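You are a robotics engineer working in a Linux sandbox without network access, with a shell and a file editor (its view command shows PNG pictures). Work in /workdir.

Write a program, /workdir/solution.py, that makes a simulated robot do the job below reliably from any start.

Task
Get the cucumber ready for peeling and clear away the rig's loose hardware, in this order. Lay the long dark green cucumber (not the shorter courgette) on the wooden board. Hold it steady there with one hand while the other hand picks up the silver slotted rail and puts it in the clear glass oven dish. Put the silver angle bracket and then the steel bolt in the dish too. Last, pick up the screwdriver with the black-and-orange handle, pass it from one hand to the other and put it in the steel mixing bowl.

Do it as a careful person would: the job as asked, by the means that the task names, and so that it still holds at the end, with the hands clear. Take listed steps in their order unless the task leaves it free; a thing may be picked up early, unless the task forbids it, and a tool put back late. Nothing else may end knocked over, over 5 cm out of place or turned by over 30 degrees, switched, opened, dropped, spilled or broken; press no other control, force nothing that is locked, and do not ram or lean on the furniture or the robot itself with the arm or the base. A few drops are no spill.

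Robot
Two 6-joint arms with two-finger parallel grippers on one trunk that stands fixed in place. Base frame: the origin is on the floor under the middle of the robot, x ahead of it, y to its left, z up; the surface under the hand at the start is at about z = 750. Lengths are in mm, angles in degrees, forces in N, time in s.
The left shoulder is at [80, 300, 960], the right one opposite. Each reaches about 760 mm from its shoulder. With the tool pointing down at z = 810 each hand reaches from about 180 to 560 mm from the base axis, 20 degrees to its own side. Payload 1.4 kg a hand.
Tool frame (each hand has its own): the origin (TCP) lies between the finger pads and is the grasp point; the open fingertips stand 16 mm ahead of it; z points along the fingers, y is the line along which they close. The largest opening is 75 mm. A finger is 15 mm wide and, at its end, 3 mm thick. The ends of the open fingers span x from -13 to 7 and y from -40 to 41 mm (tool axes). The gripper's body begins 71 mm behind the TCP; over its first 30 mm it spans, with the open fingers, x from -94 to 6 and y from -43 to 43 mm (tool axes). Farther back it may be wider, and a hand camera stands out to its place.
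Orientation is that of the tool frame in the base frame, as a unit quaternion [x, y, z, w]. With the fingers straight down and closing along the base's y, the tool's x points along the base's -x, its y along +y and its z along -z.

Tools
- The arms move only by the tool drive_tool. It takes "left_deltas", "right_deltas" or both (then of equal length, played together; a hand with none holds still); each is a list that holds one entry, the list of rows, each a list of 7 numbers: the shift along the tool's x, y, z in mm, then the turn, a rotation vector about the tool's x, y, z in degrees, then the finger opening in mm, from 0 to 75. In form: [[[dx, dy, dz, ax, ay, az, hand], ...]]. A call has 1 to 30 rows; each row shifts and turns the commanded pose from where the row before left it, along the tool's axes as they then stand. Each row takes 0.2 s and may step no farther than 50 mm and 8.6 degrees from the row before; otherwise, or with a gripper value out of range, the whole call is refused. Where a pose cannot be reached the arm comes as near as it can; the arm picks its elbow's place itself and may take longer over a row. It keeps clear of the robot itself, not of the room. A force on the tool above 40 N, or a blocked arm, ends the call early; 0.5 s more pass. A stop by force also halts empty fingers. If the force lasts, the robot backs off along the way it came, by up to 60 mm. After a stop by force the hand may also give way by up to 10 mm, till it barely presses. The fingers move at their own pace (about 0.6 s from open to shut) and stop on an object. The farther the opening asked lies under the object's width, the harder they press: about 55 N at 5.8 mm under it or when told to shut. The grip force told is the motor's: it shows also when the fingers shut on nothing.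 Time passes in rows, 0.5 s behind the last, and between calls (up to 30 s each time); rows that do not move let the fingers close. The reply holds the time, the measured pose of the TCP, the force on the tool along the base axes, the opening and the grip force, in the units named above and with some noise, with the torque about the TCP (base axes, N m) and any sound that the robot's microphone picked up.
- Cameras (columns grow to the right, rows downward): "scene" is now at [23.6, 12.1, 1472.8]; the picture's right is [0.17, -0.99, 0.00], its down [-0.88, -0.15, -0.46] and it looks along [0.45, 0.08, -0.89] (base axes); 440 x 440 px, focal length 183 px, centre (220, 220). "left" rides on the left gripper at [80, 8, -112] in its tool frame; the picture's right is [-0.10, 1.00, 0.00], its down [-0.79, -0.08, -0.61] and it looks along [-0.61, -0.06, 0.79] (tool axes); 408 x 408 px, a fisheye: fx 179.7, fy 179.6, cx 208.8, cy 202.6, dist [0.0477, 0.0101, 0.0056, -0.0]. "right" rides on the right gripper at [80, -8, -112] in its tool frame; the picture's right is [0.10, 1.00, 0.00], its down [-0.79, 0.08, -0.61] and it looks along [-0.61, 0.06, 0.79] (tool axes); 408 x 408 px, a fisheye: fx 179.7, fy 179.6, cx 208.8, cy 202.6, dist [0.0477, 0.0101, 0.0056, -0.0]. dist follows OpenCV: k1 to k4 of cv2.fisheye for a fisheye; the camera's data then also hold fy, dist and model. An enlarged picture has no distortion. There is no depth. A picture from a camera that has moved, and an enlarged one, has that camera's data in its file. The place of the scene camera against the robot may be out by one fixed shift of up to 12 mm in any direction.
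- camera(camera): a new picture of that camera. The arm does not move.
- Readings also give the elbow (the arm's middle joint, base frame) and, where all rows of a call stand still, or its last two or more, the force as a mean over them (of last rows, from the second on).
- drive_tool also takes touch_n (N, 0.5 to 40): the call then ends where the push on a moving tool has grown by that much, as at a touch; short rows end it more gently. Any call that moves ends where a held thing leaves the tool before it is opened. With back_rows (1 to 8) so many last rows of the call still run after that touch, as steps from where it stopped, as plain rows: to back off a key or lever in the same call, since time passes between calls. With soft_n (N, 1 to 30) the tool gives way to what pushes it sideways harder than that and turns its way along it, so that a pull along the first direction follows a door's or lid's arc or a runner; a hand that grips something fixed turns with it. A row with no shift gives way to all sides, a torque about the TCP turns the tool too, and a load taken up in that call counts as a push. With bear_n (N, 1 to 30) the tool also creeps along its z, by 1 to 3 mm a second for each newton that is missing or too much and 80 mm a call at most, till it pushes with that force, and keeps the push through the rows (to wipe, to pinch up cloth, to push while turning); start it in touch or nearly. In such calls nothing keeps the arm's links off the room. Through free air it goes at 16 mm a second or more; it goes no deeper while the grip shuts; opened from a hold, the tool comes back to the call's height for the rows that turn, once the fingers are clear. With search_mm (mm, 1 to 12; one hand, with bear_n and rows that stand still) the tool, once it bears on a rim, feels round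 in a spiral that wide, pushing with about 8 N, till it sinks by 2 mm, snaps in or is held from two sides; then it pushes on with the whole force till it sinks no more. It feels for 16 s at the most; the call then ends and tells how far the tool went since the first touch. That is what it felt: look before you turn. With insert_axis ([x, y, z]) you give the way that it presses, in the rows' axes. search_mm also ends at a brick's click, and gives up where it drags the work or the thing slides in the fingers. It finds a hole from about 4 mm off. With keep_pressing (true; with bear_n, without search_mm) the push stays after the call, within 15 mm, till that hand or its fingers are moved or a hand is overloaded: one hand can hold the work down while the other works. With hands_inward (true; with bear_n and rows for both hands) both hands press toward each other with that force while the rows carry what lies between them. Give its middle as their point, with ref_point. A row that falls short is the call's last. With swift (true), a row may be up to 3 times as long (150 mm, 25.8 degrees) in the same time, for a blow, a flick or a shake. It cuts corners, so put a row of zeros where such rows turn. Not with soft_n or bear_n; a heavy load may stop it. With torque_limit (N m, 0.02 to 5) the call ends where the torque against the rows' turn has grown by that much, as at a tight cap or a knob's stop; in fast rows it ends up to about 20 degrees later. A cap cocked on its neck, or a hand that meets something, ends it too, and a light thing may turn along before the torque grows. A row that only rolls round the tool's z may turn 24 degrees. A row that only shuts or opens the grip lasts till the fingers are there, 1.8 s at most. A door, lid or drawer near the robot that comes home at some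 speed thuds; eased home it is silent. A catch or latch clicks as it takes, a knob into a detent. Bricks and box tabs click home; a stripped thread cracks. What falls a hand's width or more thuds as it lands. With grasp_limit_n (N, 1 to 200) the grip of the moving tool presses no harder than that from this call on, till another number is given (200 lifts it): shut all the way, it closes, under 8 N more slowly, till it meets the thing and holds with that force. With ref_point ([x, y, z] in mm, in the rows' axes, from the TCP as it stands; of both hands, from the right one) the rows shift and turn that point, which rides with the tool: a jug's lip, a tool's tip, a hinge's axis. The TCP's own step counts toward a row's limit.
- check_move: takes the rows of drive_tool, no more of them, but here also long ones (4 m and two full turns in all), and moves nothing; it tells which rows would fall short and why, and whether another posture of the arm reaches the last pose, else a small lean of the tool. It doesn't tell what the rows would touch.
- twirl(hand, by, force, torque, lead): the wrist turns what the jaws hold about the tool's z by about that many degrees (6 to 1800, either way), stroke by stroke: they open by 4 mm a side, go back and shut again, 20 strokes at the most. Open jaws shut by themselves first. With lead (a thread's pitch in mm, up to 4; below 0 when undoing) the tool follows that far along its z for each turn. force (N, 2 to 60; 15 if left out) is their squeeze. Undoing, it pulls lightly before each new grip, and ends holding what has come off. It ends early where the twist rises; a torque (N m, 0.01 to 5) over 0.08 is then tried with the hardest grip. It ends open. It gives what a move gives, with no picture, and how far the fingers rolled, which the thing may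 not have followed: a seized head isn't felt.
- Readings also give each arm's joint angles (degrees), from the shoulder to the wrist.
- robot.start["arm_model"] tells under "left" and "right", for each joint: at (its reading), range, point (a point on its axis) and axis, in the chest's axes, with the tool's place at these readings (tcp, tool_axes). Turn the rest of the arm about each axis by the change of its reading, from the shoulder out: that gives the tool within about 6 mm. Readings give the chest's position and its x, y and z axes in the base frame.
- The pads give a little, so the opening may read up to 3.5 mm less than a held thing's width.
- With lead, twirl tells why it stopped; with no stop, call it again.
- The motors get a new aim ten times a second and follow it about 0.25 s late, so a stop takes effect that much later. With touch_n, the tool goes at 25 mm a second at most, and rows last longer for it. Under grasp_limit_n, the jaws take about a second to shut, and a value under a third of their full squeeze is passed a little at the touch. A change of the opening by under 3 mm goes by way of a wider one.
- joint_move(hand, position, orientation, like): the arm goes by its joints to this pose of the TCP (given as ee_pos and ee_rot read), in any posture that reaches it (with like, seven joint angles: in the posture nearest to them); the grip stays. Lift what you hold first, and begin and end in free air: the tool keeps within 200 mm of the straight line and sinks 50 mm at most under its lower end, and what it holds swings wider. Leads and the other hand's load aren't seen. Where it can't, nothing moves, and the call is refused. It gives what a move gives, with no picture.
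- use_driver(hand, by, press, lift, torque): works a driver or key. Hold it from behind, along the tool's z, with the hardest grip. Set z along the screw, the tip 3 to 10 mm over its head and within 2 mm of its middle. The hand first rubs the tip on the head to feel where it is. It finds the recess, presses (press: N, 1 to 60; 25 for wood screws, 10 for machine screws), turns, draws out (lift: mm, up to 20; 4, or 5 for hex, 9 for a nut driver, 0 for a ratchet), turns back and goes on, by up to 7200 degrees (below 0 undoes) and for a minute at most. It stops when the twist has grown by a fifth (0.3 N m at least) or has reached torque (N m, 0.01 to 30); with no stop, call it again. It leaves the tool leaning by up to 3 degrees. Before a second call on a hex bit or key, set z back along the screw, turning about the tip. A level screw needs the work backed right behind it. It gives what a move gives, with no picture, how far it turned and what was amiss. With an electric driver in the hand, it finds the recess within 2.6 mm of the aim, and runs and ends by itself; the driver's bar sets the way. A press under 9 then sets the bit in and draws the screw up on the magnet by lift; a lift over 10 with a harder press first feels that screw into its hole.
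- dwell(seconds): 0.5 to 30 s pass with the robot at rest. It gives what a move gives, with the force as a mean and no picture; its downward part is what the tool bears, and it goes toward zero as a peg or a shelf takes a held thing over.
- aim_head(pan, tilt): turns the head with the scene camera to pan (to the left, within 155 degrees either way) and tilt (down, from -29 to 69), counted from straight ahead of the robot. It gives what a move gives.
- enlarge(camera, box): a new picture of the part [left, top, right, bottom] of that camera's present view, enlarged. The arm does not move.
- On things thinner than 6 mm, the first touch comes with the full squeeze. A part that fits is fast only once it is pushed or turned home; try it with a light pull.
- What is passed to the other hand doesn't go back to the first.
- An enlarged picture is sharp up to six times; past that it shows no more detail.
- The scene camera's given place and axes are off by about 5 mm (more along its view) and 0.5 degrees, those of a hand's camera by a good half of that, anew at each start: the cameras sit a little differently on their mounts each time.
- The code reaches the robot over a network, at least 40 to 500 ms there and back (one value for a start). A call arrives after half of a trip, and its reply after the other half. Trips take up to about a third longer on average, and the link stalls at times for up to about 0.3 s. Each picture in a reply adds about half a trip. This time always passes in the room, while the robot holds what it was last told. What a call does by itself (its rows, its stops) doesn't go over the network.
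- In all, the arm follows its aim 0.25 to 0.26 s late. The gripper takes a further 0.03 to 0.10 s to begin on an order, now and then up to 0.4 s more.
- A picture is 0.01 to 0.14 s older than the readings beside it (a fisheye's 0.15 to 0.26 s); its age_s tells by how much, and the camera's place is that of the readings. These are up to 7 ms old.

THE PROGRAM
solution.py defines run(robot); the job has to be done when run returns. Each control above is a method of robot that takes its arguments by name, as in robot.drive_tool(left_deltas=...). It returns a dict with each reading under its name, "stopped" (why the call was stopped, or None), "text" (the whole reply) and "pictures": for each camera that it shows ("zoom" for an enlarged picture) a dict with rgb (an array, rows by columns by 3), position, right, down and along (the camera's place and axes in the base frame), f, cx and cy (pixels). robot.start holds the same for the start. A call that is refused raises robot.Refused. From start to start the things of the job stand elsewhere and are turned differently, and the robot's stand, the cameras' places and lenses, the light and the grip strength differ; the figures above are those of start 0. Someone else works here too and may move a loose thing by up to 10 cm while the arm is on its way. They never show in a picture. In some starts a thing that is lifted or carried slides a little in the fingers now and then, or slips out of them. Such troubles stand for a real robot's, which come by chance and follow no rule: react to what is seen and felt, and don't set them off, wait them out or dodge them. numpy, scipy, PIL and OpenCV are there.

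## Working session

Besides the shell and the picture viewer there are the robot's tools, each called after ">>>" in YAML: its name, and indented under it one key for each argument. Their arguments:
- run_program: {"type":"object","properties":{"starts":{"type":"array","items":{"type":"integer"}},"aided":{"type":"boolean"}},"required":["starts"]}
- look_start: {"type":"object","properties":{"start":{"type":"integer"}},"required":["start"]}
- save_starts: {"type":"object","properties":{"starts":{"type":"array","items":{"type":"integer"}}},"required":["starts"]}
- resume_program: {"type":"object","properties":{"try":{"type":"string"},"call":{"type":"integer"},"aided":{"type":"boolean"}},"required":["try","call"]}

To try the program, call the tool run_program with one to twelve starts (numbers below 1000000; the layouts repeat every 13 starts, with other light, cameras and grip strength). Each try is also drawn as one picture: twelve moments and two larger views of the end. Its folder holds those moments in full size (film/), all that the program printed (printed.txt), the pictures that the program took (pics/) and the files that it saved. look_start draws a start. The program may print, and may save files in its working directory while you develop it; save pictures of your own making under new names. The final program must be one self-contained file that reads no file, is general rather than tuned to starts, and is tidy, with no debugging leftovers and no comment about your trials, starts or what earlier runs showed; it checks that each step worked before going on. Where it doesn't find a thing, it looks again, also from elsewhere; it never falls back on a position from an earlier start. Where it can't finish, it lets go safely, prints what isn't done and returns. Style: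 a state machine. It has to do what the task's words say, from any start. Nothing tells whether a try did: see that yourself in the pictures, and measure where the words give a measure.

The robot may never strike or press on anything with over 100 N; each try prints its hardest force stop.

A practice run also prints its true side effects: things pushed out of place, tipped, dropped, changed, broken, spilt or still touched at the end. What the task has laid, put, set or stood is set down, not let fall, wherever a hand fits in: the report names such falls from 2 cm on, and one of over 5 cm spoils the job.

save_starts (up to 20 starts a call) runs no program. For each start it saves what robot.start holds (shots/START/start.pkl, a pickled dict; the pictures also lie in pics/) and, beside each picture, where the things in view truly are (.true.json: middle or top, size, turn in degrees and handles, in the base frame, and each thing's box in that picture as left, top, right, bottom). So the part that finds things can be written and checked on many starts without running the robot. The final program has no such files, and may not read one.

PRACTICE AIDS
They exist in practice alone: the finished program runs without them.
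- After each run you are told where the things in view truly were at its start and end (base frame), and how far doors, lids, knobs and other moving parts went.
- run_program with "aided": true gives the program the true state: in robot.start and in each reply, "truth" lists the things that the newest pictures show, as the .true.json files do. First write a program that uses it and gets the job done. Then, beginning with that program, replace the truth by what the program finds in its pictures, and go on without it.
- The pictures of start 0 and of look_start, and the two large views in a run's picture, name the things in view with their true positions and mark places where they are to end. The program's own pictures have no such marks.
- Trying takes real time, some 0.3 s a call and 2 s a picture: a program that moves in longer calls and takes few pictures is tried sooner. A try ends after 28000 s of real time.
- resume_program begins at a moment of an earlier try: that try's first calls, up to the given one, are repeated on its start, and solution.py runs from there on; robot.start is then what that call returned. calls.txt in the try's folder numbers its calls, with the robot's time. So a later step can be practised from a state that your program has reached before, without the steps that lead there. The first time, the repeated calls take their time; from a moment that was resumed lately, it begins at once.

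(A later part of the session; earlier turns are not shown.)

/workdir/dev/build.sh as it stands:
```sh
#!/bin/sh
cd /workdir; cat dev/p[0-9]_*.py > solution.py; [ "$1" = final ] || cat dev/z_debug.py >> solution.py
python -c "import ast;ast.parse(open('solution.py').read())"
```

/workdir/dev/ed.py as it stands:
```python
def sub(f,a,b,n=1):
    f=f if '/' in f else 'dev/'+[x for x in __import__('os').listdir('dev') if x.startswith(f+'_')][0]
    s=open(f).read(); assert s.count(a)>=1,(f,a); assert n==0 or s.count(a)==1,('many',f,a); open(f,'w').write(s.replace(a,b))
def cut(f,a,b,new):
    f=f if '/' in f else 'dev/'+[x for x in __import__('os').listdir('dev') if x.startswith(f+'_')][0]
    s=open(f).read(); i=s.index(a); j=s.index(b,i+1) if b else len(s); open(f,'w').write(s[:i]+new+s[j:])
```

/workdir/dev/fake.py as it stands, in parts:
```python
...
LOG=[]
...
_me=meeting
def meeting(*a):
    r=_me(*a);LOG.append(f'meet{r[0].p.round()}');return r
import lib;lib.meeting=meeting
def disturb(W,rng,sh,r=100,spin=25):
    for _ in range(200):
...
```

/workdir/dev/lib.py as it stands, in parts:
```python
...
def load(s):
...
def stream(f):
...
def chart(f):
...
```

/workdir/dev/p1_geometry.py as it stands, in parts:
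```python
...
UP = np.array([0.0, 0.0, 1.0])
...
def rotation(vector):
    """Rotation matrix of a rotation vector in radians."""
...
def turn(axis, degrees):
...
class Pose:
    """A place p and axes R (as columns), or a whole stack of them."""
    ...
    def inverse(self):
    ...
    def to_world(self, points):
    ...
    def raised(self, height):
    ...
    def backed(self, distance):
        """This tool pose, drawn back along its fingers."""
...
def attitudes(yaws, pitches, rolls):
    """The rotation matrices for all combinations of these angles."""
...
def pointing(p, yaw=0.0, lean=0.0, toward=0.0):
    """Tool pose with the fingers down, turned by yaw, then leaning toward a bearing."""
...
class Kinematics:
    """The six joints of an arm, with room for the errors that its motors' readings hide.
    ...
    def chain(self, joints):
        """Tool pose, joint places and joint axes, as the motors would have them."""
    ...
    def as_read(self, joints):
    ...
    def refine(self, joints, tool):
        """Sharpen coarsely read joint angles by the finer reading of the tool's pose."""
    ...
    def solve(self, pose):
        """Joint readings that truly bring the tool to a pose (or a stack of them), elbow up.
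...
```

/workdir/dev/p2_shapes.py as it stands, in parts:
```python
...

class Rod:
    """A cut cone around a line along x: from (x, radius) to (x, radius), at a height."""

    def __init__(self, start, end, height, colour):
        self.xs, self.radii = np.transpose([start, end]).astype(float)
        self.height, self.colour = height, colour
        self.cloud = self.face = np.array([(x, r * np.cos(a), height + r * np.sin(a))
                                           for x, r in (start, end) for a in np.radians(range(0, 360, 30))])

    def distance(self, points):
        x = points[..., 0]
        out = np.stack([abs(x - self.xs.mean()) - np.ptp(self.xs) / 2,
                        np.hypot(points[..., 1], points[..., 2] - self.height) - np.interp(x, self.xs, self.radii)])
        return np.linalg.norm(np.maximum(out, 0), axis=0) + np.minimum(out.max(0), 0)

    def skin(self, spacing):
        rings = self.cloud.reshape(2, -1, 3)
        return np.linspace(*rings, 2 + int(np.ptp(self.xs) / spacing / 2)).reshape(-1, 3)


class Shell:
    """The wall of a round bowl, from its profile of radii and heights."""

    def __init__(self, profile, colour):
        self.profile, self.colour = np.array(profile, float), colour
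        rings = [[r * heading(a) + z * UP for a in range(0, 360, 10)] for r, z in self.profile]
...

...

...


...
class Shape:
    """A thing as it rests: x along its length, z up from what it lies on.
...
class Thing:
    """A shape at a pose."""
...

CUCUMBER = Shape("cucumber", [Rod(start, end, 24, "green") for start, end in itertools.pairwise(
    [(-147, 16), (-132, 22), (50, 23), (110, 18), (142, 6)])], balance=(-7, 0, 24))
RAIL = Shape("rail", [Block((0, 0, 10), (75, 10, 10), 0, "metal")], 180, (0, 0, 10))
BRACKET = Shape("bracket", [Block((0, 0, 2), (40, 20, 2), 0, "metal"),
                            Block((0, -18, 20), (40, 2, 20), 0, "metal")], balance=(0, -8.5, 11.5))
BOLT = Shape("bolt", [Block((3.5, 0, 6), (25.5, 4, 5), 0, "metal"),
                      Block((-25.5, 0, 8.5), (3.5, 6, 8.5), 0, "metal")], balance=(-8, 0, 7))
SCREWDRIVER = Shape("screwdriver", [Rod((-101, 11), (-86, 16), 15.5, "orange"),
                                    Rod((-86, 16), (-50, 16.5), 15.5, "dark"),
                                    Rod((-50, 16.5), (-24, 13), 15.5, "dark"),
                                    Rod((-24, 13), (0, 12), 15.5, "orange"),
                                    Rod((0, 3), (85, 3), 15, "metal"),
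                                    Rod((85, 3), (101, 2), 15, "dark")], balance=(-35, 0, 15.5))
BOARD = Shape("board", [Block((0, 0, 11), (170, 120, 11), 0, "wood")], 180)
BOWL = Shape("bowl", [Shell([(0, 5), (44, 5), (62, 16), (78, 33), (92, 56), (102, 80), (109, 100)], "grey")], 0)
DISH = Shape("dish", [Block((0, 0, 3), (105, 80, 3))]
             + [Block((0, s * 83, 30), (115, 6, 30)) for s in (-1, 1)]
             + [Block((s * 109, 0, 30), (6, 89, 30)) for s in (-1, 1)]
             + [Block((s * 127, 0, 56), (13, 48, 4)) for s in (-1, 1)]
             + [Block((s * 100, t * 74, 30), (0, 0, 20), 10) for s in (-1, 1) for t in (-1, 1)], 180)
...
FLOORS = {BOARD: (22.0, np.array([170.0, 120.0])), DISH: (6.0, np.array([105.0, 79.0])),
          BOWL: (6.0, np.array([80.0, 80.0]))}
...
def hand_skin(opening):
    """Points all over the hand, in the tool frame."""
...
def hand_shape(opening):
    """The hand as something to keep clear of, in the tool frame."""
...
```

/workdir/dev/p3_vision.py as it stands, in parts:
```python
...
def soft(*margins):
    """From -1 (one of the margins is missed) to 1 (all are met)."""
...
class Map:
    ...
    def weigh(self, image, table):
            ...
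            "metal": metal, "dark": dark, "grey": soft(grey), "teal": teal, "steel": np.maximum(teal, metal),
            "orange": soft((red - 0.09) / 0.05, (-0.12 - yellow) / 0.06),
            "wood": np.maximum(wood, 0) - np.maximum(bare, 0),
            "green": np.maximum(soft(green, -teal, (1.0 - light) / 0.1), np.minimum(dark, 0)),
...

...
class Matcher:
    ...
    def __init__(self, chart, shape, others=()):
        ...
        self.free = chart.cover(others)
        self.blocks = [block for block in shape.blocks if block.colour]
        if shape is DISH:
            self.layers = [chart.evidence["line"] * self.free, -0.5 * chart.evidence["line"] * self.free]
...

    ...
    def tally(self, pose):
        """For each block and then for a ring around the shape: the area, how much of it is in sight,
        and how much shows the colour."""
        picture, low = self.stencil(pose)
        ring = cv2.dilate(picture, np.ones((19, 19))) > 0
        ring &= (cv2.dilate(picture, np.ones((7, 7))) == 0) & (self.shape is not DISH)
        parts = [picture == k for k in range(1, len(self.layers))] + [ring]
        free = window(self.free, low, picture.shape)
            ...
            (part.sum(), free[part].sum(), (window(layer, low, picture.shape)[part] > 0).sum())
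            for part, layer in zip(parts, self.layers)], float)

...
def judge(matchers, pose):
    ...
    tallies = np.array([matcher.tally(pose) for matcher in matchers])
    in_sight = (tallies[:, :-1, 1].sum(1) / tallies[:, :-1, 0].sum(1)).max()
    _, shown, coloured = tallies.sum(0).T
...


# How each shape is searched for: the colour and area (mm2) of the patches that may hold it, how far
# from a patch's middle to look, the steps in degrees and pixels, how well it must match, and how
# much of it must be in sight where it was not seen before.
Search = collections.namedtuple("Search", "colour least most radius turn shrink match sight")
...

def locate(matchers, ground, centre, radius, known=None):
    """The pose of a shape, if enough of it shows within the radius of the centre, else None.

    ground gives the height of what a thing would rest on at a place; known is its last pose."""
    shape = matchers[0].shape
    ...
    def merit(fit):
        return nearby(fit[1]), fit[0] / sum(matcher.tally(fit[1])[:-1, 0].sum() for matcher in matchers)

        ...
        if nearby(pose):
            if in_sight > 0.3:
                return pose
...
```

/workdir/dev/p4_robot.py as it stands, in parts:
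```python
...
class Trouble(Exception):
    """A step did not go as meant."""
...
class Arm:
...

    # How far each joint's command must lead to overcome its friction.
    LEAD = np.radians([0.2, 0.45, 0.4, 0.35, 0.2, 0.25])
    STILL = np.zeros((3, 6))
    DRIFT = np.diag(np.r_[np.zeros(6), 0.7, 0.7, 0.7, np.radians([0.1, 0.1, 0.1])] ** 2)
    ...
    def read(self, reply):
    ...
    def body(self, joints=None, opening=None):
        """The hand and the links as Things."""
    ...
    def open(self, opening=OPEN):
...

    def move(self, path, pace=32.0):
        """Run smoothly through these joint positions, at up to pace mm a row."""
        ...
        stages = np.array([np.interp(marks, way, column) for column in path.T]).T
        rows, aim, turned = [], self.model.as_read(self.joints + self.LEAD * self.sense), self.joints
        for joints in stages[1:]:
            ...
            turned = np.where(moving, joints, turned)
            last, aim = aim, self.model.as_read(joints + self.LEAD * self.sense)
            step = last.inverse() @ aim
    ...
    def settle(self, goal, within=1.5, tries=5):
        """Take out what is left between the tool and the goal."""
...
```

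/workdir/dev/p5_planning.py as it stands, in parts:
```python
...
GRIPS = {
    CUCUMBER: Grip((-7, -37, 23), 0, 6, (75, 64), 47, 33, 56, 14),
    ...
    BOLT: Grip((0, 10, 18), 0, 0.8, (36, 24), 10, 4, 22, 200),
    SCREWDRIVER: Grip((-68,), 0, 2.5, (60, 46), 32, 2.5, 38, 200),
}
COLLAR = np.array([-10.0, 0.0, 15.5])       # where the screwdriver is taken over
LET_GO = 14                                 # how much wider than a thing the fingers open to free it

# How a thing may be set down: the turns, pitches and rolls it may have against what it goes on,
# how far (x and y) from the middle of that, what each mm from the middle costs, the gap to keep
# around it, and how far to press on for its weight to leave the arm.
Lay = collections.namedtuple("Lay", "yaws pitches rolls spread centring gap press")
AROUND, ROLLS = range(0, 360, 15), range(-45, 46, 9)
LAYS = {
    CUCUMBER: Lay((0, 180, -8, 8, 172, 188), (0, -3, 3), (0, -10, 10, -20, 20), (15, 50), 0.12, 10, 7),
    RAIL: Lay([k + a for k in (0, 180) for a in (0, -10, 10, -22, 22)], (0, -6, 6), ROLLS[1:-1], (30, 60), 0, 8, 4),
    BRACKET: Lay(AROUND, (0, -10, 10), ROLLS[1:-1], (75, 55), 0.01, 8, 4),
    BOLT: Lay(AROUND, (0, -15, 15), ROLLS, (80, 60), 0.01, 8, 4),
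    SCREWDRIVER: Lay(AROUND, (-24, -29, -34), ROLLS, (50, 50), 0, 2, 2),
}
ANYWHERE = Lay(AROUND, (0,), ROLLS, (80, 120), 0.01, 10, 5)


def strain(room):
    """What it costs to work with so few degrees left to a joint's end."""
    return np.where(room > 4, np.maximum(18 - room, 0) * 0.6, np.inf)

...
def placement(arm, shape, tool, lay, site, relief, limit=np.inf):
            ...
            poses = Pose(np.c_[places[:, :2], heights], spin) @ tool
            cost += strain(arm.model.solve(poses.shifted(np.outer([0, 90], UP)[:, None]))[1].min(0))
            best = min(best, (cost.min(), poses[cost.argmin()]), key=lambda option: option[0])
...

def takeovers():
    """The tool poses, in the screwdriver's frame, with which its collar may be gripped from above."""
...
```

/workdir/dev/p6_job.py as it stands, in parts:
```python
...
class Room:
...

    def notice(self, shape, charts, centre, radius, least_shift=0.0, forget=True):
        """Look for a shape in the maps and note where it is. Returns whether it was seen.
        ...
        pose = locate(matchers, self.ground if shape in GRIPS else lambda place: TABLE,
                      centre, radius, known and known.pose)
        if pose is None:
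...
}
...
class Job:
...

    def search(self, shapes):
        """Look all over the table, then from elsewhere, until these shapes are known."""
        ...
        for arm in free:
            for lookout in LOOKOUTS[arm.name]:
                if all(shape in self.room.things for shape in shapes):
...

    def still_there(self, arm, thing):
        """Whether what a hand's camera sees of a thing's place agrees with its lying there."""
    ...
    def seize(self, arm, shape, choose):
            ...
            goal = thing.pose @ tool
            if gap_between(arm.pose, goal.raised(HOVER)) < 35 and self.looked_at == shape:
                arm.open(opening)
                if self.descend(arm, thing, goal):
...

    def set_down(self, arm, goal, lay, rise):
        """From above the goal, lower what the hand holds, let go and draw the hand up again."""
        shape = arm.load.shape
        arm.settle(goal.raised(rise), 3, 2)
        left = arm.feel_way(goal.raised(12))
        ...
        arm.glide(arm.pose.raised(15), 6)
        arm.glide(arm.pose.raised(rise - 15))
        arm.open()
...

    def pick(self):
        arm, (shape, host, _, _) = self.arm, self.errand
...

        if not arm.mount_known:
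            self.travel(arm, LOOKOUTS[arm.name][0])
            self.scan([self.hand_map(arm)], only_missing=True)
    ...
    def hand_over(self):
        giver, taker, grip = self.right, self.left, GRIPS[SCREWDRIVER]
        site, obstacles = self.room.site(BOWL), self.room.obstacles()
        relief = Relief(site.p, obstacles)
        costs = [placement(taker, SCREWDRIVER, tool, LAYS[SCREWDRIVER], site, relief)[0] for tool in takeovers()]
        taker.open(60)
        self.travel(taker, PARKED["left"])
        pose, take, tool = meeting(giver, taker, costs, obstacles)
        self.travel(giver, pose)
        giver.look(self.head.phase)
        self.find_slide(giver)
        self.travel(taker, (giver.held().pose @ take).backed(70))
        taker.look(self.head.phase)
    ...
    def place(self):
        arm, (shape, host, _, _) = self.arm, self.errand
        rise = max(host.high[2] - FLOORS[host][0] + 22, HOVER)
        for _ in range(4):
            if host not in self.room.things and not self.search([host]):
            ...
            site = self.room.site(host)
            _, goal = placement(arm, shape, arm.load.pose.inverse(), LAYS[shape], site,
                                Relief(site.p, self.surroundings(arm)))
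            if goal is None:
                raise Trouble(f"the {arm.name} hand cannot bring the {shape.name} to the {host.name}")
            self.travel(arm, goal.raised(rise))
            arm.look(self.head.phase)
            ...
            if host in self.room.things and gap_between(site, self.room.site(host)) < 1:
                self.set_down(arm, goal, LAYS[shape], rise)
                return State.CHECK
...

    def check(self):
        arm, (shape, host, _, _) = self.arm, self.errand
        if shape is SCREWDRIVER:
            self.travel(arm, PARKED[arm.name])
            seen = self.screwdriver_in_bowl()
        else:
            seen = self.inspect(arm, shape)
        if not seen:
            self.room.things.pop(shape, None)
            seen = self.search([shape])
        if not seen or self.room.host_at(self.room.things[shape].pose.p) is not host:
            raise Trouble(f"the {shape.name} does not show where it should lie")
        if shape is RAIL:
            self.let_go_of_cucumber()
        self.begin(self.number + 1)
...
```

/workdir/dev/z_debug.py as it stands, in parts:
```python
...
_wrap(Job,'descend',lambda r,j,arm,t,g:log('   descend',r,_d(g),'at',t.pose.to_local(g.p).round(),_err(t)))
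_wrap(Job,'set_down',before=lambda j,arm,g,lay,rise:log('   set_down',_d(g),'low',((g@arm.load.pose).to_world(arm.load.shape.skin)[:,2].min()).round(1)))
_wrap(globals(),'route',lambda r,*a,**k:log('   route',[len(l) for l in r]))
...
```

View /workdir/view/a.png

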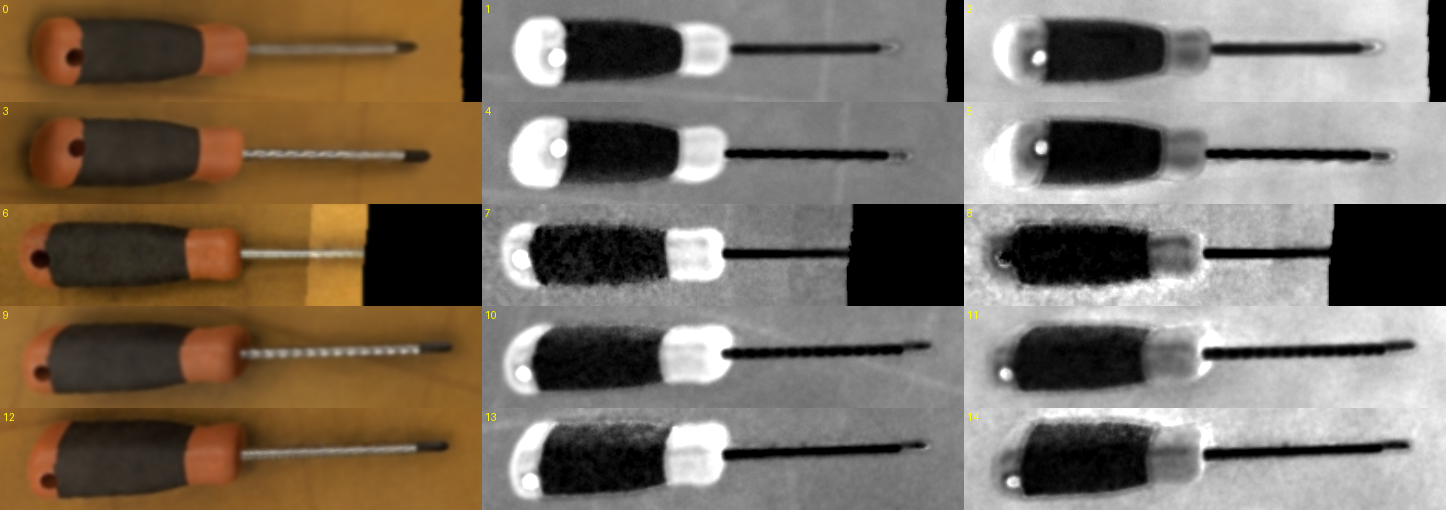

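```bash
cd /workdir && python - <<'E'
exec(open('dev/ed.py').read())
cut('p2','class Rod:','class Shell','''class Rod:
    """A cut cone around a nearly level line along x; each end is (x, height, radius)."""

    def __init__(self, start, end, colour):
        self.xs, self.heights, self.radii = np.transpose([start, end]).astype(float)
        self.colour = colour
        self.cloud = self.face = np.array([(x, r * np.cos(a), z + r * np.sin(a))
                                           for x, z, r in (start, end) for a in np.radians(range(0, 360, 30))])

    def distance(self, points):
        x = points[..., 0]
        across = np.hypot(points[..., 1], points[..., 2] - np.interp(x, self.xs, self.heights))
        out = np.stack([abs(x - self.xs.mean()) - np.ptp(self.xs) / 2, across - np.interp(x, self.xs, self.radii)])
        return np.linalg.norm(np.maximum(out, 0), axis=0) + np.minimum(out.max(0), 0)

    def skin(self, spacing):
        rings = self.cloud.reshape(2, -1, 3)
        return np.linspace(*rings, 2 + int(np.ptp(self.xs) / spacing / 2)).reshape(-1, 3)


def rods(stations, colours):
    return [Rod(start, end, colour) for (start, end), colour in zip(itertools.pairwise(stations), colours)]


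''')
cut('p2','CUCUMBER = Shape','RAIL = Shape','''CUCUMBER = Shape("cucumber", rods([(-147, 24, 16), (-132, 24, 22), (50, 24, 23), (110, 24, 18), (142, 24, 6)],
                                  ["green"] * 4), balance=(-7, 0, 24))
''')
cut('p2','SCREWDRIVER = Shape','BOARD = Shape','''SCREWDRIVER = Shape("screwdriver", rods([(-100, 18, 10), (-86, 17, 15), (-50, 15, 15.5), (-24, 12.5, 12),
                                         (1, 11, 11)], ["orange", "dark", "dark", "orange"])
                    + rods([(1, 10.5, 2.5), (85, 4, 2.5), (101, 2.5, 2)], ["metal", None]), balance=(-35, 0, 13.5))
SHAFT = Pose([0, 0, 10.5], turn([0, 1, 0], 4.6))       # the screwdriver's axis: its tip rests on the table
''')
sub('p3','''            "orange": soft((red - 0.09) / 0.05, (-0.12 - yellow) / 0.06),
''','''            "orange": np.maximum(soft((red - 0.09) / 0.05, (-0.12 - yellow) / 0.06), soft((red - 0.18) / 0.05)),
            "ground": np.maximum(wood, soft((yellow + 0.3) / 0.06, (0.2 - abs(red)) / 0.04)),
''')
sub('p3','''        """For each block and then for a ring around the shape: the area, how much of it is in sight,
        and how much shows the colour."""
''','''        """Areas for each block: the whole, what is in sight, and what shows its colour.

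        Two more rows tell the same of a ring around the shape, for the shape's colour and for bare ground."""
''')
sub('p3',"range(1, len(self.layers))] + [ring]","range(1, len(self.layers))] + [ring, ring]")
sub('p3',"for part, layer in zip(parts, self.layers)], float)","for part, layer in zip(parts, self.layers + [self.ground])], float)")
sub('p3',"        self.blocks = [block for block in shape.blocks if block.colour]\n","        self.ground = chart.evidence[\"ground\"] * self.free\n        self.blocks = [block for block in shape.blocks if block.colour]\n")
cut('p3',"    in_sight = (tallies","\n\n# How each shape is searched",'''    in_sight = (tallies[:, :-2, 1].sum(1) / tallies[:, :-2, 0].sum(1)).max()
    _, shown, coloured = tallies.sum(0).T
    *share, alike, ground = coloured / np.maximum(shown, 1)
    match = np.exp(np.average(np.log(np.maximum(share, 0.1)), weights=np.sqrt(shown[:-2]) + 1e-6))
    adrift = max(0.0, 0.45 - ground) if matchers[0].shape in GRIPS and shown[-1] > 100 else 0.0
    return in_sight, match - max(0.0, alike - 0.3) - adrift
''')
sub('p3',"matcher.tally(fit[1])[:-1, 0]","matcher.tally(fit[1])[:-2, 0]")
# planning
sub('p5',"SCREWDRIVER: Grip((-68,),","SCREWDRIVER: Grip((-66, -76),")
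sub('p5',"COLLAR = np.array([-10.0, 0.0, 15.5])       # where the screwdriver is taken over\nLET_GO = 14                                 #","LET_GO = 14             #")
cut('p5',"# How a thing may be set down","\n\ndef strain",'''# How a thing may be set down: the turns, pitches and rolls it may have against what it goes on,
# how far (x and y) from the middle of that, what each mm from the middle costs, the gap to keep
# around it, from how high it is lowered, and how far to press on for its weight to leave the arm.
Lay = collections.namedtuple("Lay", "yaws pitches rolls spread centring gap rise press")
AROUND, ROLLS = range(0, 360, 15), range(-45, 46, 9)
LENGTHWISE = [end + skew for end in (0, 180) for skew in (0, -8, 8, -20, 20)]
LAYS = {
    CUCUMBER: Lay((0, 180, -8, 8, 172, 188), (0, -3, 3), (0, -10, 10, -20, 20), (15, 50), 0.12, 10, 70, 7),
    RAIL: Lay(LENGTHWISE, (0, -6, 6), ROLLS[1:-1], (30, 60), 0, 8, 76, 4),
    BRACKET: Lay(AROUND, (0, -10, 10), ROLLS[1:-1], (75, 55), 0.01, 8, 76, 4),
    BOLT: Lay(AROUND, (0, -15, 15), ROLLS, (80, 60), 0.01, 8, 76, 4),
    SCREWDRIVER: Lay(AROUND, (-29, -34, -39), ROLLS, (50, 50), 0, 2, 108, 2),
}
ANYWHERE = Lay(AROUND, (0,), ROLLS, (80, 120), 0.01, 10, 70, 5)
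''')
sub('p5',"np.outer([0, 90], UP)","np.outer([0, lay.rise], UP)")
cut('p5',"def takeovers",None,'''# The tool poses, about the screwdriver's axis, with which its collar or its shaft may be taken over.
TAKEOVERS = [pointing([x, 0, 1], flip, lean, flip) for x in (-10, 20) for flip in (0, 180) for lean in (0, 15, 30)]


def meeting(giver, hold, taker, onward, obstacles):
    """The best way to pass the screwdriver, for the giver's tool pose (hold) in its frame.

    onward holds, for each of the takeovers, what it costs to go on from it. Returns the cost, the
    giver's pose, the taker's pose in the screwdriver's frame, and that without its roll about the shaft."""
    spots = np.array([(x, y, z) for x in (330, 400) for y in (-120, -40, 40, 120, 200) for z in (850, 890)], float)
    turns = attitudes(range(0, 360, 20), (0, -20, 20, -40, 40), range(0, 360, 20)) @ SHAFT.R.T
    turns = turns[(turns @ hold.R)[:, 2, 2] < -0.15]
    drivers = Pose(spots[:, None] - turns @ SHAFT.p, turns)
    giving, room = giver.model.solve(drivers @ hold)
    fit = room > 12
    drivers, giving = drivers[fit], giving[fit]
    base = strain(room[fit]) + 0.06 * (drivers.p[:, 2] - 830) + 12 * abs((drivers.R @ SHAFT.R)[:, 2, 0]) \\
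        + 8 * (drivers.R @ hold.R)[:, 2, 2]
    giver_hand, options = Thing(hand_shape(GRIPS[SCREWDRIVER].width), hold), []
    for (tool, ahead), roll in itertools.product(zip(TAKEOVERS, onward), (110, 135, 160, -160, -135, -110)):
        take = SHAFT @ Pose(R=turn([1, 0, 0], roll)) @ tool
        gap = giver_hand.distance(take.to_world(hand_skin(60))).min()
        if gap > 12 and ahead < min(onward) + 40:
            taking, room = taker.model.solve(drivers @ take)
            room = np.minimum(room, taker.model.solve(drivers @ take.backed(70))[1])
            cost = base + ahead + strain(room) + max(25 - gap, 0) + 14 * (drivers.R @ take.R)[:, 2, 2]
            options += [(cost[k], k, take, tool, taking[k]) for k in np.argsort(cost)[:60] if cost[k] < np.inf]
    for cost, k, take, tool, taking in sorted(options, key=lambda option: option[0])[:400]:
        others = obstacles + giver.body(giving[k])[1:]
        waiting = taker.model.solve(drivers[k] @ take.backed(70))[0]
        if min(sweep_clearance(giver, [giving[k]], obstacles + taker.body(taking)[1:]).min(),
               sweep_clearance(taker, [taking, waiting], others).min()) > 24:
            return cost, drivers[k] @ hold, take, SHAFT @ tool
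    return np.inf, None, None, None
''')
cut('p6',"    def pick(self):","        if not arm.mount_known:\n            self.travel(arm, LOOK",'''    def takeover_costs(self):
        """What it costs the left hand to bring the screwdriver to the bowl, for each way to take it over."""
        site = self.room.site(BOWL)
        relief = Relief(site.p, self.room.obstacles(SCREWDRIVER))
        return [placement(self.left, SCREWDRIVER, SHAFT @ tool, LAYS[SCREWDRIVER], site, relief)[0]
                + 20 * (tool.p[0] > 0) for tool in TAKEOVERS]

    def pick(self):
        arm, (shape, host, _, _) = self.arm, self.errand
        site = self.room.site(host)
        relief = Relief(site.p, self.surroundings(arm, shape))
        takeovers = self.takeover_costs() if self.onward() is State.HAND_OVER else None
        known = {}

        def cost_after(tool, limit):
            key = tool.p.round().tobytes() + tool.R.round(2).tobytes()
            if key not in known and takeovers:
                known[key] = meeting(arm, tool, self.left, takeovers, self.room.obstacles(shape))[0]
            elif key not in known:
                known[key] = placement(arm, shape, tool, LAYS[shape], site, relief, limit)[0]
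            return known[key]

        def choose(options):
            """The grasp that costs least together with what comes after it."""
            best = (np.inf, None, None)
            for cost, tool, opening in options[:14]:
                best = min(best, (cost + cost_after(tool, best[0] - cost + 5), tool, opening),
                           key=lambda option: option[0])
            if best[1] is None:
                raise Trouble(f"the {arm.name} hand cannot bring the {shape.name} to the {host.name}")
            return best[1:]

''')
cut('p6',"        site, obstacles = self.room.site(BOWL), self.room.obstacles()","        self.travel(giver, pose)",'''        taker.open(60)
        self.travel(taker, PARKED["left"])
        _, pose, take, tool = meeting(giver, giver.load.pose.inverse(), taker, self.takeover_costs(),
                                      self.room.obstacles())
        if pose is None:
            raise Trouble("no place where both hands can meet")
''')
sub('p6',"        rise = max(host.high[2] - FLOORS[host][0] + 22, HOVER)\n","        lay = LAYS[shape]\n")
sub('p6',"arm.load.pose.inverse(), LAYS[shape], site,\n                                Relief(site.p, self.surroundings(arm)))","arm.load.pose.inverse(), lay, site, Relief(site.p, self.surroundings(arm)))")
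sub('p6',"self.travel(arm, goal.raised(rise))","self.travel(arm, goal.raised(lay.rise))")
sub('p6',"self.set_down(arm, goal, LAYS[shape], rise)","self.set_down(arm, goal, lay)")
sub('p6',"def set_down(self, arm, goal, lay, rise):","def set_down(self, arm, goal, lay):")
sub('p6',"arm.settle(goal.raised(rise), 3, 2)","arm.settle(goal.raised(lay.rise), 3, 2)")
sub('p6',"arm.pose.raised(rise - 15)","arm.pose.raised(lay.rise - 15)")
sub('p6',"""goal.raised(HOVER))
            self.set_down(arm, goal, ANYWHERE, HOVER)""","""goal.raised(ANYWHERE.rise))
            self.set_down(arm, goal, ANYWHERE)""")
sub('z',"lambda j,arm,g,lay,rise:","lambda j,arm,g,lay:")
sub('dev/fake.py',"r=_me(*a);LOG.append(f'meet{r[0].p.round()}');return r","""r=_me(*a)
    if a[0].load and r[1] is not None: LOG.append(f'meet{r[0]:.0f} {r[1].p.round()} hold{a[1].p[0]:.0f} take{r[3].p[0]:.0f}')
    return r""")
E
cat > dev/c8.py <<'E'
from lib import *
from scipy.optimize import least_squares
rows=[]
for f in sorted(glob.glob('runs/009_start*/drives.pkl')):
    S=stream(f);st=next(S)
    for n in ('left','right'):
        K=Kinematics(st['arm_model'][n],st['chest position'])
        rd=lambda r:Pose(r[n+'_ee_pos'],Rotation.from_quat(r[n+'_ee_rot']).as_matrix())
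        q=K.refine(np.radians(st[n+'_joint angles'])[K.JOINTS],rd(st));cmd=K.as_read(q);sense=np.zeros(6)
        for d in list(stream(f))[1:]:
            if n+'_deltas' not in d['k']: continue
            for r in d['k'][n+'_deltas'][0]: cmd=cmd@Pose(r[:3],rotation(np.radians(r[3:6])))
            q2=K.refine(np.radians(d['r'][n+'_joint angles'])[K.JOINTS],rd(d['r']));qc=K.solve(cmd)[0];mv=np.degrees(q2-q);q=q2
            _,pl,ax=K.chain(q2);hub=K.as_read(q2).p-60*K.as_read(q2).R[:,2]
            rows.append(np.r_[np.degrees(qc-q2),mv,len(d['k'][n+'_deltas'][0]),np.hypot(*(hub-pl[1])[:2]),d['load'].get(n)=='cucumber',hash(f+n)%1000,np.hypot(*(hub-pl[2])[:2])])
R=np.array(rows);np.set_printoptions(precision=2)
for j in range(6):
    out=f'j{j} '
    for lo,hi in ((100,270),(270,400),(400,500),(500,700)):
        m=(R[:,13]>lo)&(R[:,13]<hi)&(R[:,14]==0)&(R[:,12]<7)&(abs(R[:,6+j])>.12);hs=[];sd=[]
        for g in np.unique(R[:,15]):
            p=R[m&(R[:,15]==g)&(R[:,6+j]>0),j];q=R[m&(R[:,15]==g)&(R[:,6+j]<0),j]
            if min(len(p),len(q))>1: hs.append((np.median(p)-np.median(q))/2);sd+=[p.std(),q.std()]
        out+=f'| {lo}: {np.sort(hs)} sd{np.mean(sd) if sd else 0:.2f}'
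    print(out)
E
python dev/c8.py
```

```text
j0 | 100: [0.09 0.11 0.11] sd0.14| 270: [0.06 0.08 0.16 0.16 0.18] sd0.14| 400: [0.13 0.17 0.18 0.23] sd0.09| 500: [0.13 0.14 0.14 0.14 0.25] sd0.07
j1 | 100: [0.14 0.35 0.43 0.55 0.56] sd0.18| 270: [0.55 0.67 0.72] sd0.19| 400: [0.71 0.71 0.76 0.78 0.8 ] sd0.31| 500: [0.75 0.77 0.81 0.82 0.83] sd0.29
j2 | 100: [0.29 0.29 0.32] sd0.16| 270: [0.23 0.24 0.32 0.37 0.46] sd0.26| 400: [0.01 0.07 0.28 0.36 0.39 0.43] sd0.34| 500: [0.1  0.14 0.26 0.36 0.5 ] sd0.58
j3 | 100: [0.18 0.26 0.32 0.33] sd0.20| 270: [0.   0.11 0.25 0.26 0.3  0.35] sd0.24| 400: [0.08 0.08 0.15 0.15 0.26 0.39] sd0.36| 500: [0.37 0.41 0.47 0.55 0.72] sd0.49
j4 | 100: [0.07 0.17 0.18] sd0.12| 270: [0.02 0.05 0.05 0.17 0.18 0.18] sd0.21| 400: [0.07 0.11 0.14 0.17 0.18] sd0.16| 500: [-0.01  0.19  0.19  0.2   0.32] sd0.18
j5 | 100: [0.   0.07 0.09 0.23 0.25 0.35] sd0.14| 270: [-0.08  0.03  0.18  0.2   0.23  0.25  0.26] sd0.13| 400: [0.02 0.03 0.17 0.17 0.21 0.23 0.43] sd0.16| 500: [0.07 0.2  0.21 0.22 0.26] sd0.18
```

```bash
cd /workdir && python - <<'E'
exec(open('dev/ed.py').read())
sub('p4','''    # How far each joint's command must lead to overcome its friction.
    LEAD = np.radians([0.2, 0.45, 0.4, 0.35, 0.2, 0.25])
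''','')
sub('p4','''    def move(self, path''','''    def aim_for(self, joints):
        """The pose to command for these joints: each must be led by its friction, the way it last turned."""
        reach = np.linalg.norm((self.model.as_read(joints).backed(60).p - self.model.points[1])[:2])
        lead = np.radians([0.15, 0.22 + reach / 1000, 0.33, 0.3, 0.15, 0.2])
        return self.model.as_read(joints + lead * self.sense)

    def move(self, path''')
sub('p4',"self.model.as_read(self.joints + self.LEAD * self.sense)","self.aim_for(self.joints)")
sub('p4',"self.model.as_read(joints + self.LEAD * self.sense)","self.aim_for(joints)")
sub('p3',"def locate(matchers, ground, centre, radius, known=None):","def locate(matchers, ground, centre, radius, known=None, sight=0.3):")
sub('p3','''known is its last pose."""''','''known is its last pose,
    near which so much of it in sight is enough."""''')
sub('p3',"            if in_sight > 0.3:","            if in_sight > sight:")
sub('p6',"least_shift=0.0, forget=True):","least_shift=0.0, forget=True, sight=0.3):")
sub('p6',"centre, radius, known and known.pose)","centre, radius, known and known.pose, sight)")
sub('p6','''    def still_there(''','''    def lies_where_put(self, arm, shape):
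        """Whether a thing that has just been let go shows there, to the hand or else to the head."""
        place = self.room.things[shape].pose.p
        if self.room.notice(shape, [self.hand_map(arm, place, shape.reach + 130)], place, 70, forget=False, sight=0.15):
            return True
        self.withdraw(arm)
        return self.room.notice(shape, [self.scene_map(place, 190)], place, 70, forget=False, sight=0.15)

    def still_there(''')
cut('p6',"    def check(self):","        if shape is RAIL:\n            self.let_go",'''    def check(self):
        arm, (shape, host, _, _) = self.arm, self.errand
        if shape is SCREWDRIVER:
            self.withdraw(arm)
        if not (self.screwdriver_in_bowl() if shape is SCREWDRIVER else self.lies_where_put(arm, shape)):
            as_put = self.room.things.pop(shape)
            if not self.search([shape]) and host is DISH:
                print(f"The {shape.name} was let go in the dish and shows nowhere else; the glass may hide it.")
                self.room.things[shape] = as_put
        if shape not in self.room.things or self.room.host_at(self.room.things[shape].pose.p) is not host:
            raise Trouble(f"the {shape.name} is not where it should lie")
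''')
sub('p6',"            for lookout in LOOKOUTS[arm.name]:","            for lookout in self.lookouts(arm):")
sub('p6','''    def search(self''','''    def lookouts(self, arm):
        """Poses from which a hand's camera sees the table, and behind the near wall of the dish."""
        poses = LOOKOUTS[arm.name]
        if arm is self.right and DISH in self.room.things:
            poses = poses + [pointing(self.room.site(DISH).p + [-50, 70 * side, 140], 60 * side, 25) for side in (1, -1)]
        return poses

    def search(self''')
E
dev/build.sh; export OMP_NUM_THREADS=1 OPENBLAS_NUM_THREADS=1; time python dev/fake.py 0 13 0 v
```

```text
0 L0  20s cucu 0/-1 rail 0/12 brac 1/15 bolt 8/16 meet30 [ 394. -100.  852.] hold-66 take-10 scre 6/38 | The job is done.
1 L1  24s cucu 0/-1 rail 3/5 brac 1/6 bolt 0/7 meet20 [ 392. -145.  851.] hold-66 take-10 scre 5/29 | The job is done.
2 L2  16s cucu 0/-1 rail 4/8 brac 0/12 bolt 1/8 meet45 [339. -66. 851.] hold-66 take-10 scre 8/40 | The job is done.
3 L3  17s cucu 0/-1 rail 1/13 brac -0/7 bolt -0/5 meet35 [ 394. -100.  852.] hold-66 take-10 scre 8/40 | The job is done.
4 L4  11s cucu 0/-1 rail 3/5 brac 0/4 bolt 3/3 meet44 [324. 197. 850.] hold-76 take-10 scre 7/39 | The job is done.
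5 L5  13s cucu 0/-1 rail 6/10 brac 0/8 bolt 3/3 meet32 [336. 140. 852.] hold-66 take-10 scre 7/39 | The job is done.
6 L6  13s cucu 0/-1 rail 5/8 brac -0/4 bolt 5/7 meet18 [467. 197. 852.] hold-66 take-10 scre 3/27 | The job is done.
7 L7  15s cucu 0/-1 rail 3/5 brac 3/7 bolt 0/8 meet18 [401. -68. 850.] hold-76 take-10 scre -1/23 | The job is done.
8 L8  9s cucu 0/-1 rail 3/5 brac -0/4 bolt 4/5 meet55 [392.  95. 851.] hold-66 take20 scre 5/29 | The job is done.
9 L9  15s cucu 0/-1 rail 6/9 brac 0/8 bolt 0/7 meet30 [ 394. -100.  852.] hold-66 take-10 scre 6/38 | The job is done.
10 L10  13s cucu 0/-1 rail 0/12 brac 0/12 bolt 5/7 meet19 [329. -69. 851.] hold-76 take-10 scre 6/29 | The job is done.
11 L11  13s cucu 0/-1 rail 1/2 brac 0/3 bolt 0/7 meet20 [403. 223. 851.] hold-76 take-10 scre -1/23 | The job is done.
12 L12  12s cucu 0/-1 rail 3/5 brac 1/6 bolt 0/7 meet17 [ 392. -145.  851.] hold-66 take-10 scre 3/27 | The job is done.
13 of 13
real	1m37.051s
user	3m11.104s
sys	0m0.441s
```

>>> run_program:
  starts: [1,2,3,4,5,6]
  aided: true

```text
start 1: the program ran to its end; ended at 478 s after 305 calls; force stops 0; side effects: none; picture: runs/010_start1/film.png
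truly, at the start (base frame, mm): cucumber middle [264.0, 309.0, 774.0], turned 98.0 degrees; board top [420.0, 20.0, 772.0], turned 180.0 degrees; slotted rail middle [353.0, -141.0, 760.0], turned 86.0 degrees; oven dish middle [630.0, -250.0, 780.0], turned 90.0 degrees; angle bracket middle [307.0, -214.0, 770.0], turned -3.0 degrees; bolt middle [497.0, -152.0, 759.0], turned 4.0 degrees; cross screwdriver middle [326.0, -327.0, 765.0], turned -171.0 degrees; steel mixing bowl middle [660.0, 200.0, 800.0], turned 90.0 degrees; bottle gourd middle [332.0, -502.0, 794.0], turned 151.0 degrees; wooden board middle [420.0, 20.0, 761.0], turned 180.0 degrees; courgette middle [700.0, 395.0, 776.0], turned 178.0 degrees; produce tray middle [690.0, 435.0, 759.0], turned -179.0 degrees; sizing gauge middle [300.0, 630.0, 868.0], turned 90.0 degrees; aubergine middle [690.0, 475.0, 794.0], turned -177.0 degrees; gauge plunger middle [300.0, 630.0, 1057.0], slid to -0.0 (shut 0.0, open 123.0)
truly, at the end (base frame, mm): cucumber middle [422.0, 21.0, 796.0], turned -1.0 degrees; board top [420.0, 20.0, 772.0], turned 180.0 degrees; slotted rail middle [628.0, -262.0, 766.0], turned 0.0 degrees; oven dish middle [630.0, -250.0, 780.0], turned 90.0 degrees; angle bracket middle [582.0, -249.0, 776.0], turned 1.0 degrees; cross screwdriver middle [675.0, 246.0, 817.0], turned 97.0 degrees; steel mixing bowl middle [660.0, 200.0, 800.0], turned 90.0 degrees; bottle gourd middle [332.0, -502.0, 794.0], turned 151.0 degrees; gauge plunger middle [300.0, 630.0, 1057.0], slid to -0.0 (shut 0.0, open 123.0); sizing gauge middle [300.0, 630.0, 868.0], turned 90.0 degrees; wooden board middle [420.0, 20.0, 761.0], turned 180.0 degrees; produce tray middle [690.0, 435.0, 759.0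], turned -179.0 degrees
truly, parts that move: gauge plunger slides from 0 (shut) to 123 (open) mm: -0 at the start, -0 to -0 on the way, -0 at the end
The job is done.

start 2: the program ran to its end; ended at 409 s after 247 calls; force stops 0; side effects: none; picture: runs/010_start2/film.png
truly, at the start (base frame, mm): cucumber middle [274.0, 394.0, 774.0], turned 123.0 degrees; board top [470.0, 70.0, 772.0], turned 180.0 degrees; slotted rail middle [481.0, -172.0, 760.0], turned 90.0 degrees; oven dish middle [679.0, -318.0, 780.0], turned -96.0 degrees; angle bracket middle [430.0, -107.0, 770.0], turned -45.0 degrees; bolt middle [532.0, -105.0, 759.0], turned 134.0 degrees; cross screwdriver middle [381.0, -275.0, 765.0], turned -5.0 degrees; steel mixing bowl middle [710.0, 250.0, 800.0], turned 90.0 degrees; bottle gourd middle [382.0, -452.0, 794.0], turned 151.0 degrees; wooden board middle [470.0, 70.0, 761.0], turned 180.0 degrees; sizing gauge middle [350.0, 680.0, 868.0], turned 90.0 degrees; courgette middle [750.0, 445.0, 776.0], turned 178.0 degrees; produce tray middle [740.0, 485.0, 759.0], turned -179.0 degrees; gauge plunger middle [350.0, 680.0, 1057.0], slid to -0.0 (shut 0.0, open 123.0); aubergine middle [740.0, 525.0, 794.0], turned -177.0 degrees
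truly, at the end (base frame, mm): cucumber middle [449.0, 67.0, 796.0], turned 180.0 degrees; board top [470.0, 70.0, 772.0], turned -180.0 degrees; slotted rail middle [687.0, -338.0, 766.0], turned 151.0 degrees; oven dish middle [679.0, -318.0, 780.0], turned -96.0 degrees; angle bracket middle [647.0, -310.0, 776.0], turned -36.0 degrees; cross screwdriver middle [719.0, 283.0, 815.0], turned 79.0 degrees; steel mixing bowl middle [710.0, 250.0, 800.0], turned 90.0 degrees; bottle gourd middle [382.0, -452.0, 794.0], turned 151.0 degrees; gauge power key middle [388.0, 658.0, 938.0], slid to -0.0 (shut 0.0, open 2.0); wooden board middle [470.0, 70.0, 761.0], turned -180.0 degrees; gauge plunger middle [350.0, 680.0, 1057.0], slid to -0.0 (shut 0.0, open 123.0); sizing gauge middle [350.0, 680.0, 868.0], turned 90.0 degrees; gauge clear key middle [388.0, 702.0, 938.0], slid to -0.0 (shut 0.0, open 2.0)
truly, parts that move: gauge plunger slides from 0 (shut) to 123 (open) mm: -0 at the start, -0 to -0 on the way, -0 at the end; gauge power key slides from 0 (shut) to 2 (open) mm: -0 at the start, -0 to -0 on the way, -0 at the end; gauge clear key slides from 0 (shut) to 2 (open) mm: -0 at the start, -0 to -0 on the way, -0 at the end
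The job is done.

start 3: the program ran to its end; ended at 377 s after 280 calls; force stops 0; side effects: none; picture: runs/010_start3/film.png
truly, at the start (base frame, mm): cucumber middle [361.0, 343.0, 774.0], turned -34.0 degrees; board top [379.0, 68.0, 772.0], turned -13.0 degrees; slotted rail middle [481.0, -222.0, 760.0], turned 90.0 degrees; oven dish middle [706.0, -195.0, 780.0], turned 92.0 degrees; angle bracket middle [523.0, -269.0, 770.0], turned 85.0 degrees; bolt middle [422.0, -170.0, 759.0], turned -51.0 degrees; cross screwdriver middle [340.0, -312.0, 765.0], turned 163.0 degrees; steel mixing bowl middle [710.0, 200.0, 800.0], turned 90.0 degrees; bottle gourd middle [382.0, -502.0, 794.0], turned 151.0 degrees; wooden board middle [379.0, 68.0, 761.0], turned -13.0 degrees; sizing gauge middle [350.0, 630.0, 868.0], turned 90.0 degrees; gauge plunger middle [350.0, 630.0, 1057.0], slid to -0.0 (shut 0.0, open 123.0); produce tray middle [740.0, 435.0, 759.0], turned -179.0 degrees; courgette middle [750.0, 395.0, 776.0], turned 178.0 degrees; aubergine middle [740.0, 475.0, 794.0], turned -177.0 degrees
truly, at the end (base frame, mm): cucumber middle [372.0, 70.0, 796.0], turned -13.0 degrees; board top [379.0, 68.0, 772.0], turned -12.0 degrees; slotted rail middle [735.0, -198.0, 766.0], turned -176.0 degrees; oven dish middle [706.0, -195.0, 780.0], turned 92.0 degrees; angle bracket middle [671.0, -197.0, 776.0], turned 33.0 degrees; cross screwdriver middle [720.0, 245.0, 815.0], turned 106.0 degrees; steel mixing bowl middle [711.0, 200.0, 800.0], turned 92.0 degrees; bottle gourd middle [382.0, -502.0, 794.0], turned 151.0 degrees; wooden board middle [379.0, 68.0, 761.0], turned -12.0 degrees; gauge plunger middle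 [350.0, 630.0, 1057.0], slid to -0.0 (shut 0.0, open 123.0); sizing gauge middle [350.0, 630.0, 868.0], turned 90.0 degrees
truly, parts that move: gauge plunger slides from 0 (shut) to 123 (open) mm: -0 at the start, -0 to -0 on the way, -0 at the end
The job is done.

start 4: the program ran to its end; ended at 405 s after 269 calls; force stops 0; side effects: none; picture: runs/010_start4/film.png
truly, at the start (base frame, mm): cucumber middle [264.0, 308.0, 774.0], turned 96.0 degrees; board top [470.0, -30.0, 772.0], turned 180.0 degrees; slotted rail middle [481.0, -272.0, 760.0], turned 90.0 degrees; oven dish middle [680.0, -300.0, 780.0], turned 90.0 degrees; angle bracket middle [480.0, -303.0, 770.0], turned 90.0 degrees; bolt middle [375.0, -209.0, 759.0], turned -132.0 degrees; cross screwdriver middle [371.0, -365.0, 765.0], turned -5.0 degrees; steel mixing bowl middle [710.0, 150.0, 800.0], turned 90.0 degrees; bottle gourd middle [382.0, -552.0, 794.0], turned 151.0 degrees; sizing gauge middle [350.0, 580.0, 868.0], turned 90.0 degrees; wooden board middle [470.0, -30.0, 761.0], turned 180.0 degrees; produce tray middle [740.0, 385.0, 759.0], turned -179.0 degrees; courgette middle [750.0, 345.0, 776.0], turned 178.0 degrees; aubergine middle [740.0, 425.0, 794.0], turned -177.0 degrees
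truly, at the end (base frame, mm): cucumber middle [450.0, -35.0, 796.0], turned 180.0 degrees; board top [470.0, -30.0, 772.0], turned -180.0 degrees; slotted rail middle [707.0, -289.0, 766.0], turned 172.0 degrees; oven dish middle [680.0, -300.0, 780.0], turned 90.0 degrees; angle bracket middle [655.0, -305.0, 776.0], turned -16.0 degrees; cross screwdriver middle [710.0, 116.0, 815.0], turned -73.0 degrees; steel mixing bowl middle [710.0, 150.0, 800.0], turned 90.0 degrees; bottle gourd middle [382.0, -552.0, 794.0], turned 151.0 degrees; gauge plunger middle [350.0, 580.0, 1057.0], slid to -0.0 (shut 0.0, open 123.0); sizing gauge middle [350.0, 580.0, 868.0], turned 90.0 degrees; wooden board middle [470.0, -30.0, 761.0], turned -180.0 degrees
truly, parts that move: gauge plunger slides from 0 (shut) to 123 (open) mm: -0 at the start, -0 to -0 on the way, -0 at the end
Setback: something is in the way of the screwdriver.
The job is done.

start 5: the program ran to its end; ended at 433 s after 281 calls; force stops 0; side effects: none; picture: runs/010_start5/film.png
truly, at the start (base frame, mm): cucumber middle [338.0, 263.0, 774.0], turned 41.0 degrees; board top [470.0, -30.0, 772.0], turned 180.0 degrees; slotted rail middle [481.0, -272.0, 760.0], turned 90.0 degrees; oven dish middle [664.0, -361.0, 780.0], turned 88.0 degrees; angle bracket middle [500.0, -321.0, 770.0], turned 82.0 degrees; bolt middle [422.0, -216.0, 759.0], turned -15.0 degrees; cross screwdriver middle [450.0, -380.0, 765.0], turned -180.0 degrees; steel mixing bowl middle [710.0, 150.0, 800.0], turned 90.0 degrees; bottle gourd middle [382.0, -552.0, 794.0], turned 151.0 degrees; sizing gauge middle [350.0, 580.0, 868.0], turned 90.0 degrees; wooden board middle [470.0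, -30.0, 761.0], turned 180.0 degrees; gauge plunger middle [350.0, 580.0, 1057.0], slid to -0.0 (shut 0.0, open 123.0); produce tray middle [740.0, 385.0, 759.0], turned -179.0 degrees; courgette middle [750.0, 345.0, 776.0], turned 178.0 degrees; aubergine middle [740.0, 425.0, 794.0], turned -177.0 degrees
truly, at the end (base frame, mm): cucumber middle [472.0, -32.0, 796.0], turned -1.0 degrees; board top [470.0, -30.0, 772.0], turned 180.0 degrees; slotted rail middle [673.0, -369.0, 766.0], turned 20.0 degrees; oven dish middle [664.0, -361.0, 780.0], turned 88.0 degrees; angle bracket middle [632.0, -385.0, 776.0], turned 25.0 degrees; cross screwdriver middle [712.0, 111.0, 813.0], turned -77.0 degrees; steel mixing bowl middle [710.0, 150.0, 800.0], turned 90.0 degrees; bottle gourd middle [382.0, -552.0, 794.0], turned 151.0 degrees; gauge plunger middle [350.0, 580.0, 1057.0], slid to -0.0 (shut 0.0, open 123.0); sizing gauge middle [350.0, 580.0, 868.0], turned 90.0 degrees; wooden board middle [470.0, -30.0, 761.0], turned 180.0 degrees
truly, parts that move: gauge plunger slides from 0 (shut) to 123 (open) mm: -0 at the start, -0 to -0 on the way, -0 at the end
The job is done.

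start 6: the program ran to its end; ended at 476 s after 257 calls; force stops 0; side effects: none; picture: runs/010_start6/film.png
truly, at the start (base frame, mm): cucumber middle [302.0, 461.0, 774.0], turned -2.0 degrees; board top [307.0, 70.0, 772.0], turned 104.0 degrees; slotted rail middle [431.0, -172.0, 760.0], turned 90.0 degrees; oven dish middle [637.0, -224.0, 780.0], turned 81.0 degrees; angle bracket middle [430.0, -203.0, 770.0], turned 90.0 degrees; bolt middle [306.0, -169.0, 759.0], turned -154.0 degrees; cross screwdriver middle [406.0, -280.0, 765.0], turned 168.0 degrees; steel mixing bowl middle [660.0, 250.0, 800.0], turned 90.0 degrees; bottle gourd middle [332.0, -452.0, 794.0], turned 151.0 degrees; wooden board middle [307.0, 70.0, 761.0], turned 104.0 degrees; courgette middle [700.0, 445.0, 776.0], turned 178.0 degrees; produce tray middle [690.0, 485.0, 759.0], turned -179.0 degrees; aubergine middle [690.0, 525.0, 794.0], turned -177.0 degrees; sizing gauge middle [300.0, 680.0, 868.0], turned 90.0 degrees; gauge plunger middle [300.0, 680.0, 1057.0], slid to -0.0 (shut 0.0, open 123.0)
truly, at the end (base frame, mm): cucumber middle [302.0, 71.0, 796.0], turned -77.0 degrees; board top [307.0, 70.0, 772.0], turned 104.0 degrees; slotted rail middle [663.0, -220.0, 766.0], turned 149.0 degrees; oven dish middle [637.0, -224.0, 780.0], turned 81.0 degrees; angle bracket middle [633.0, -188.0, 776.0], turned 142.0 degrees; bolt middle [677.0, -292.0, 765.0], turned -113.0 degrees; cross screwdriver middle [665.0, 292.0, 814.0], turned 108.0 degrees; steel mixing bowl middle [660.0, 250.0, 800.0], turned 90.0 degrees; bottle gourd middle [332.0, -452.0, 794.0], turned 151.0 degrees; wooden board middle [307.0, 70.0, 761.0], turned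 104.0 degrees; sizing gauge middle [300.0, 680.0, 868.0], turned 90.0 degrees
truly, parts that move: gauge plunger slides from 0 (shut) to 123 (open) mm: -0 at the start, -0 to -0 on the way, -0 at the end
The job is done.
```

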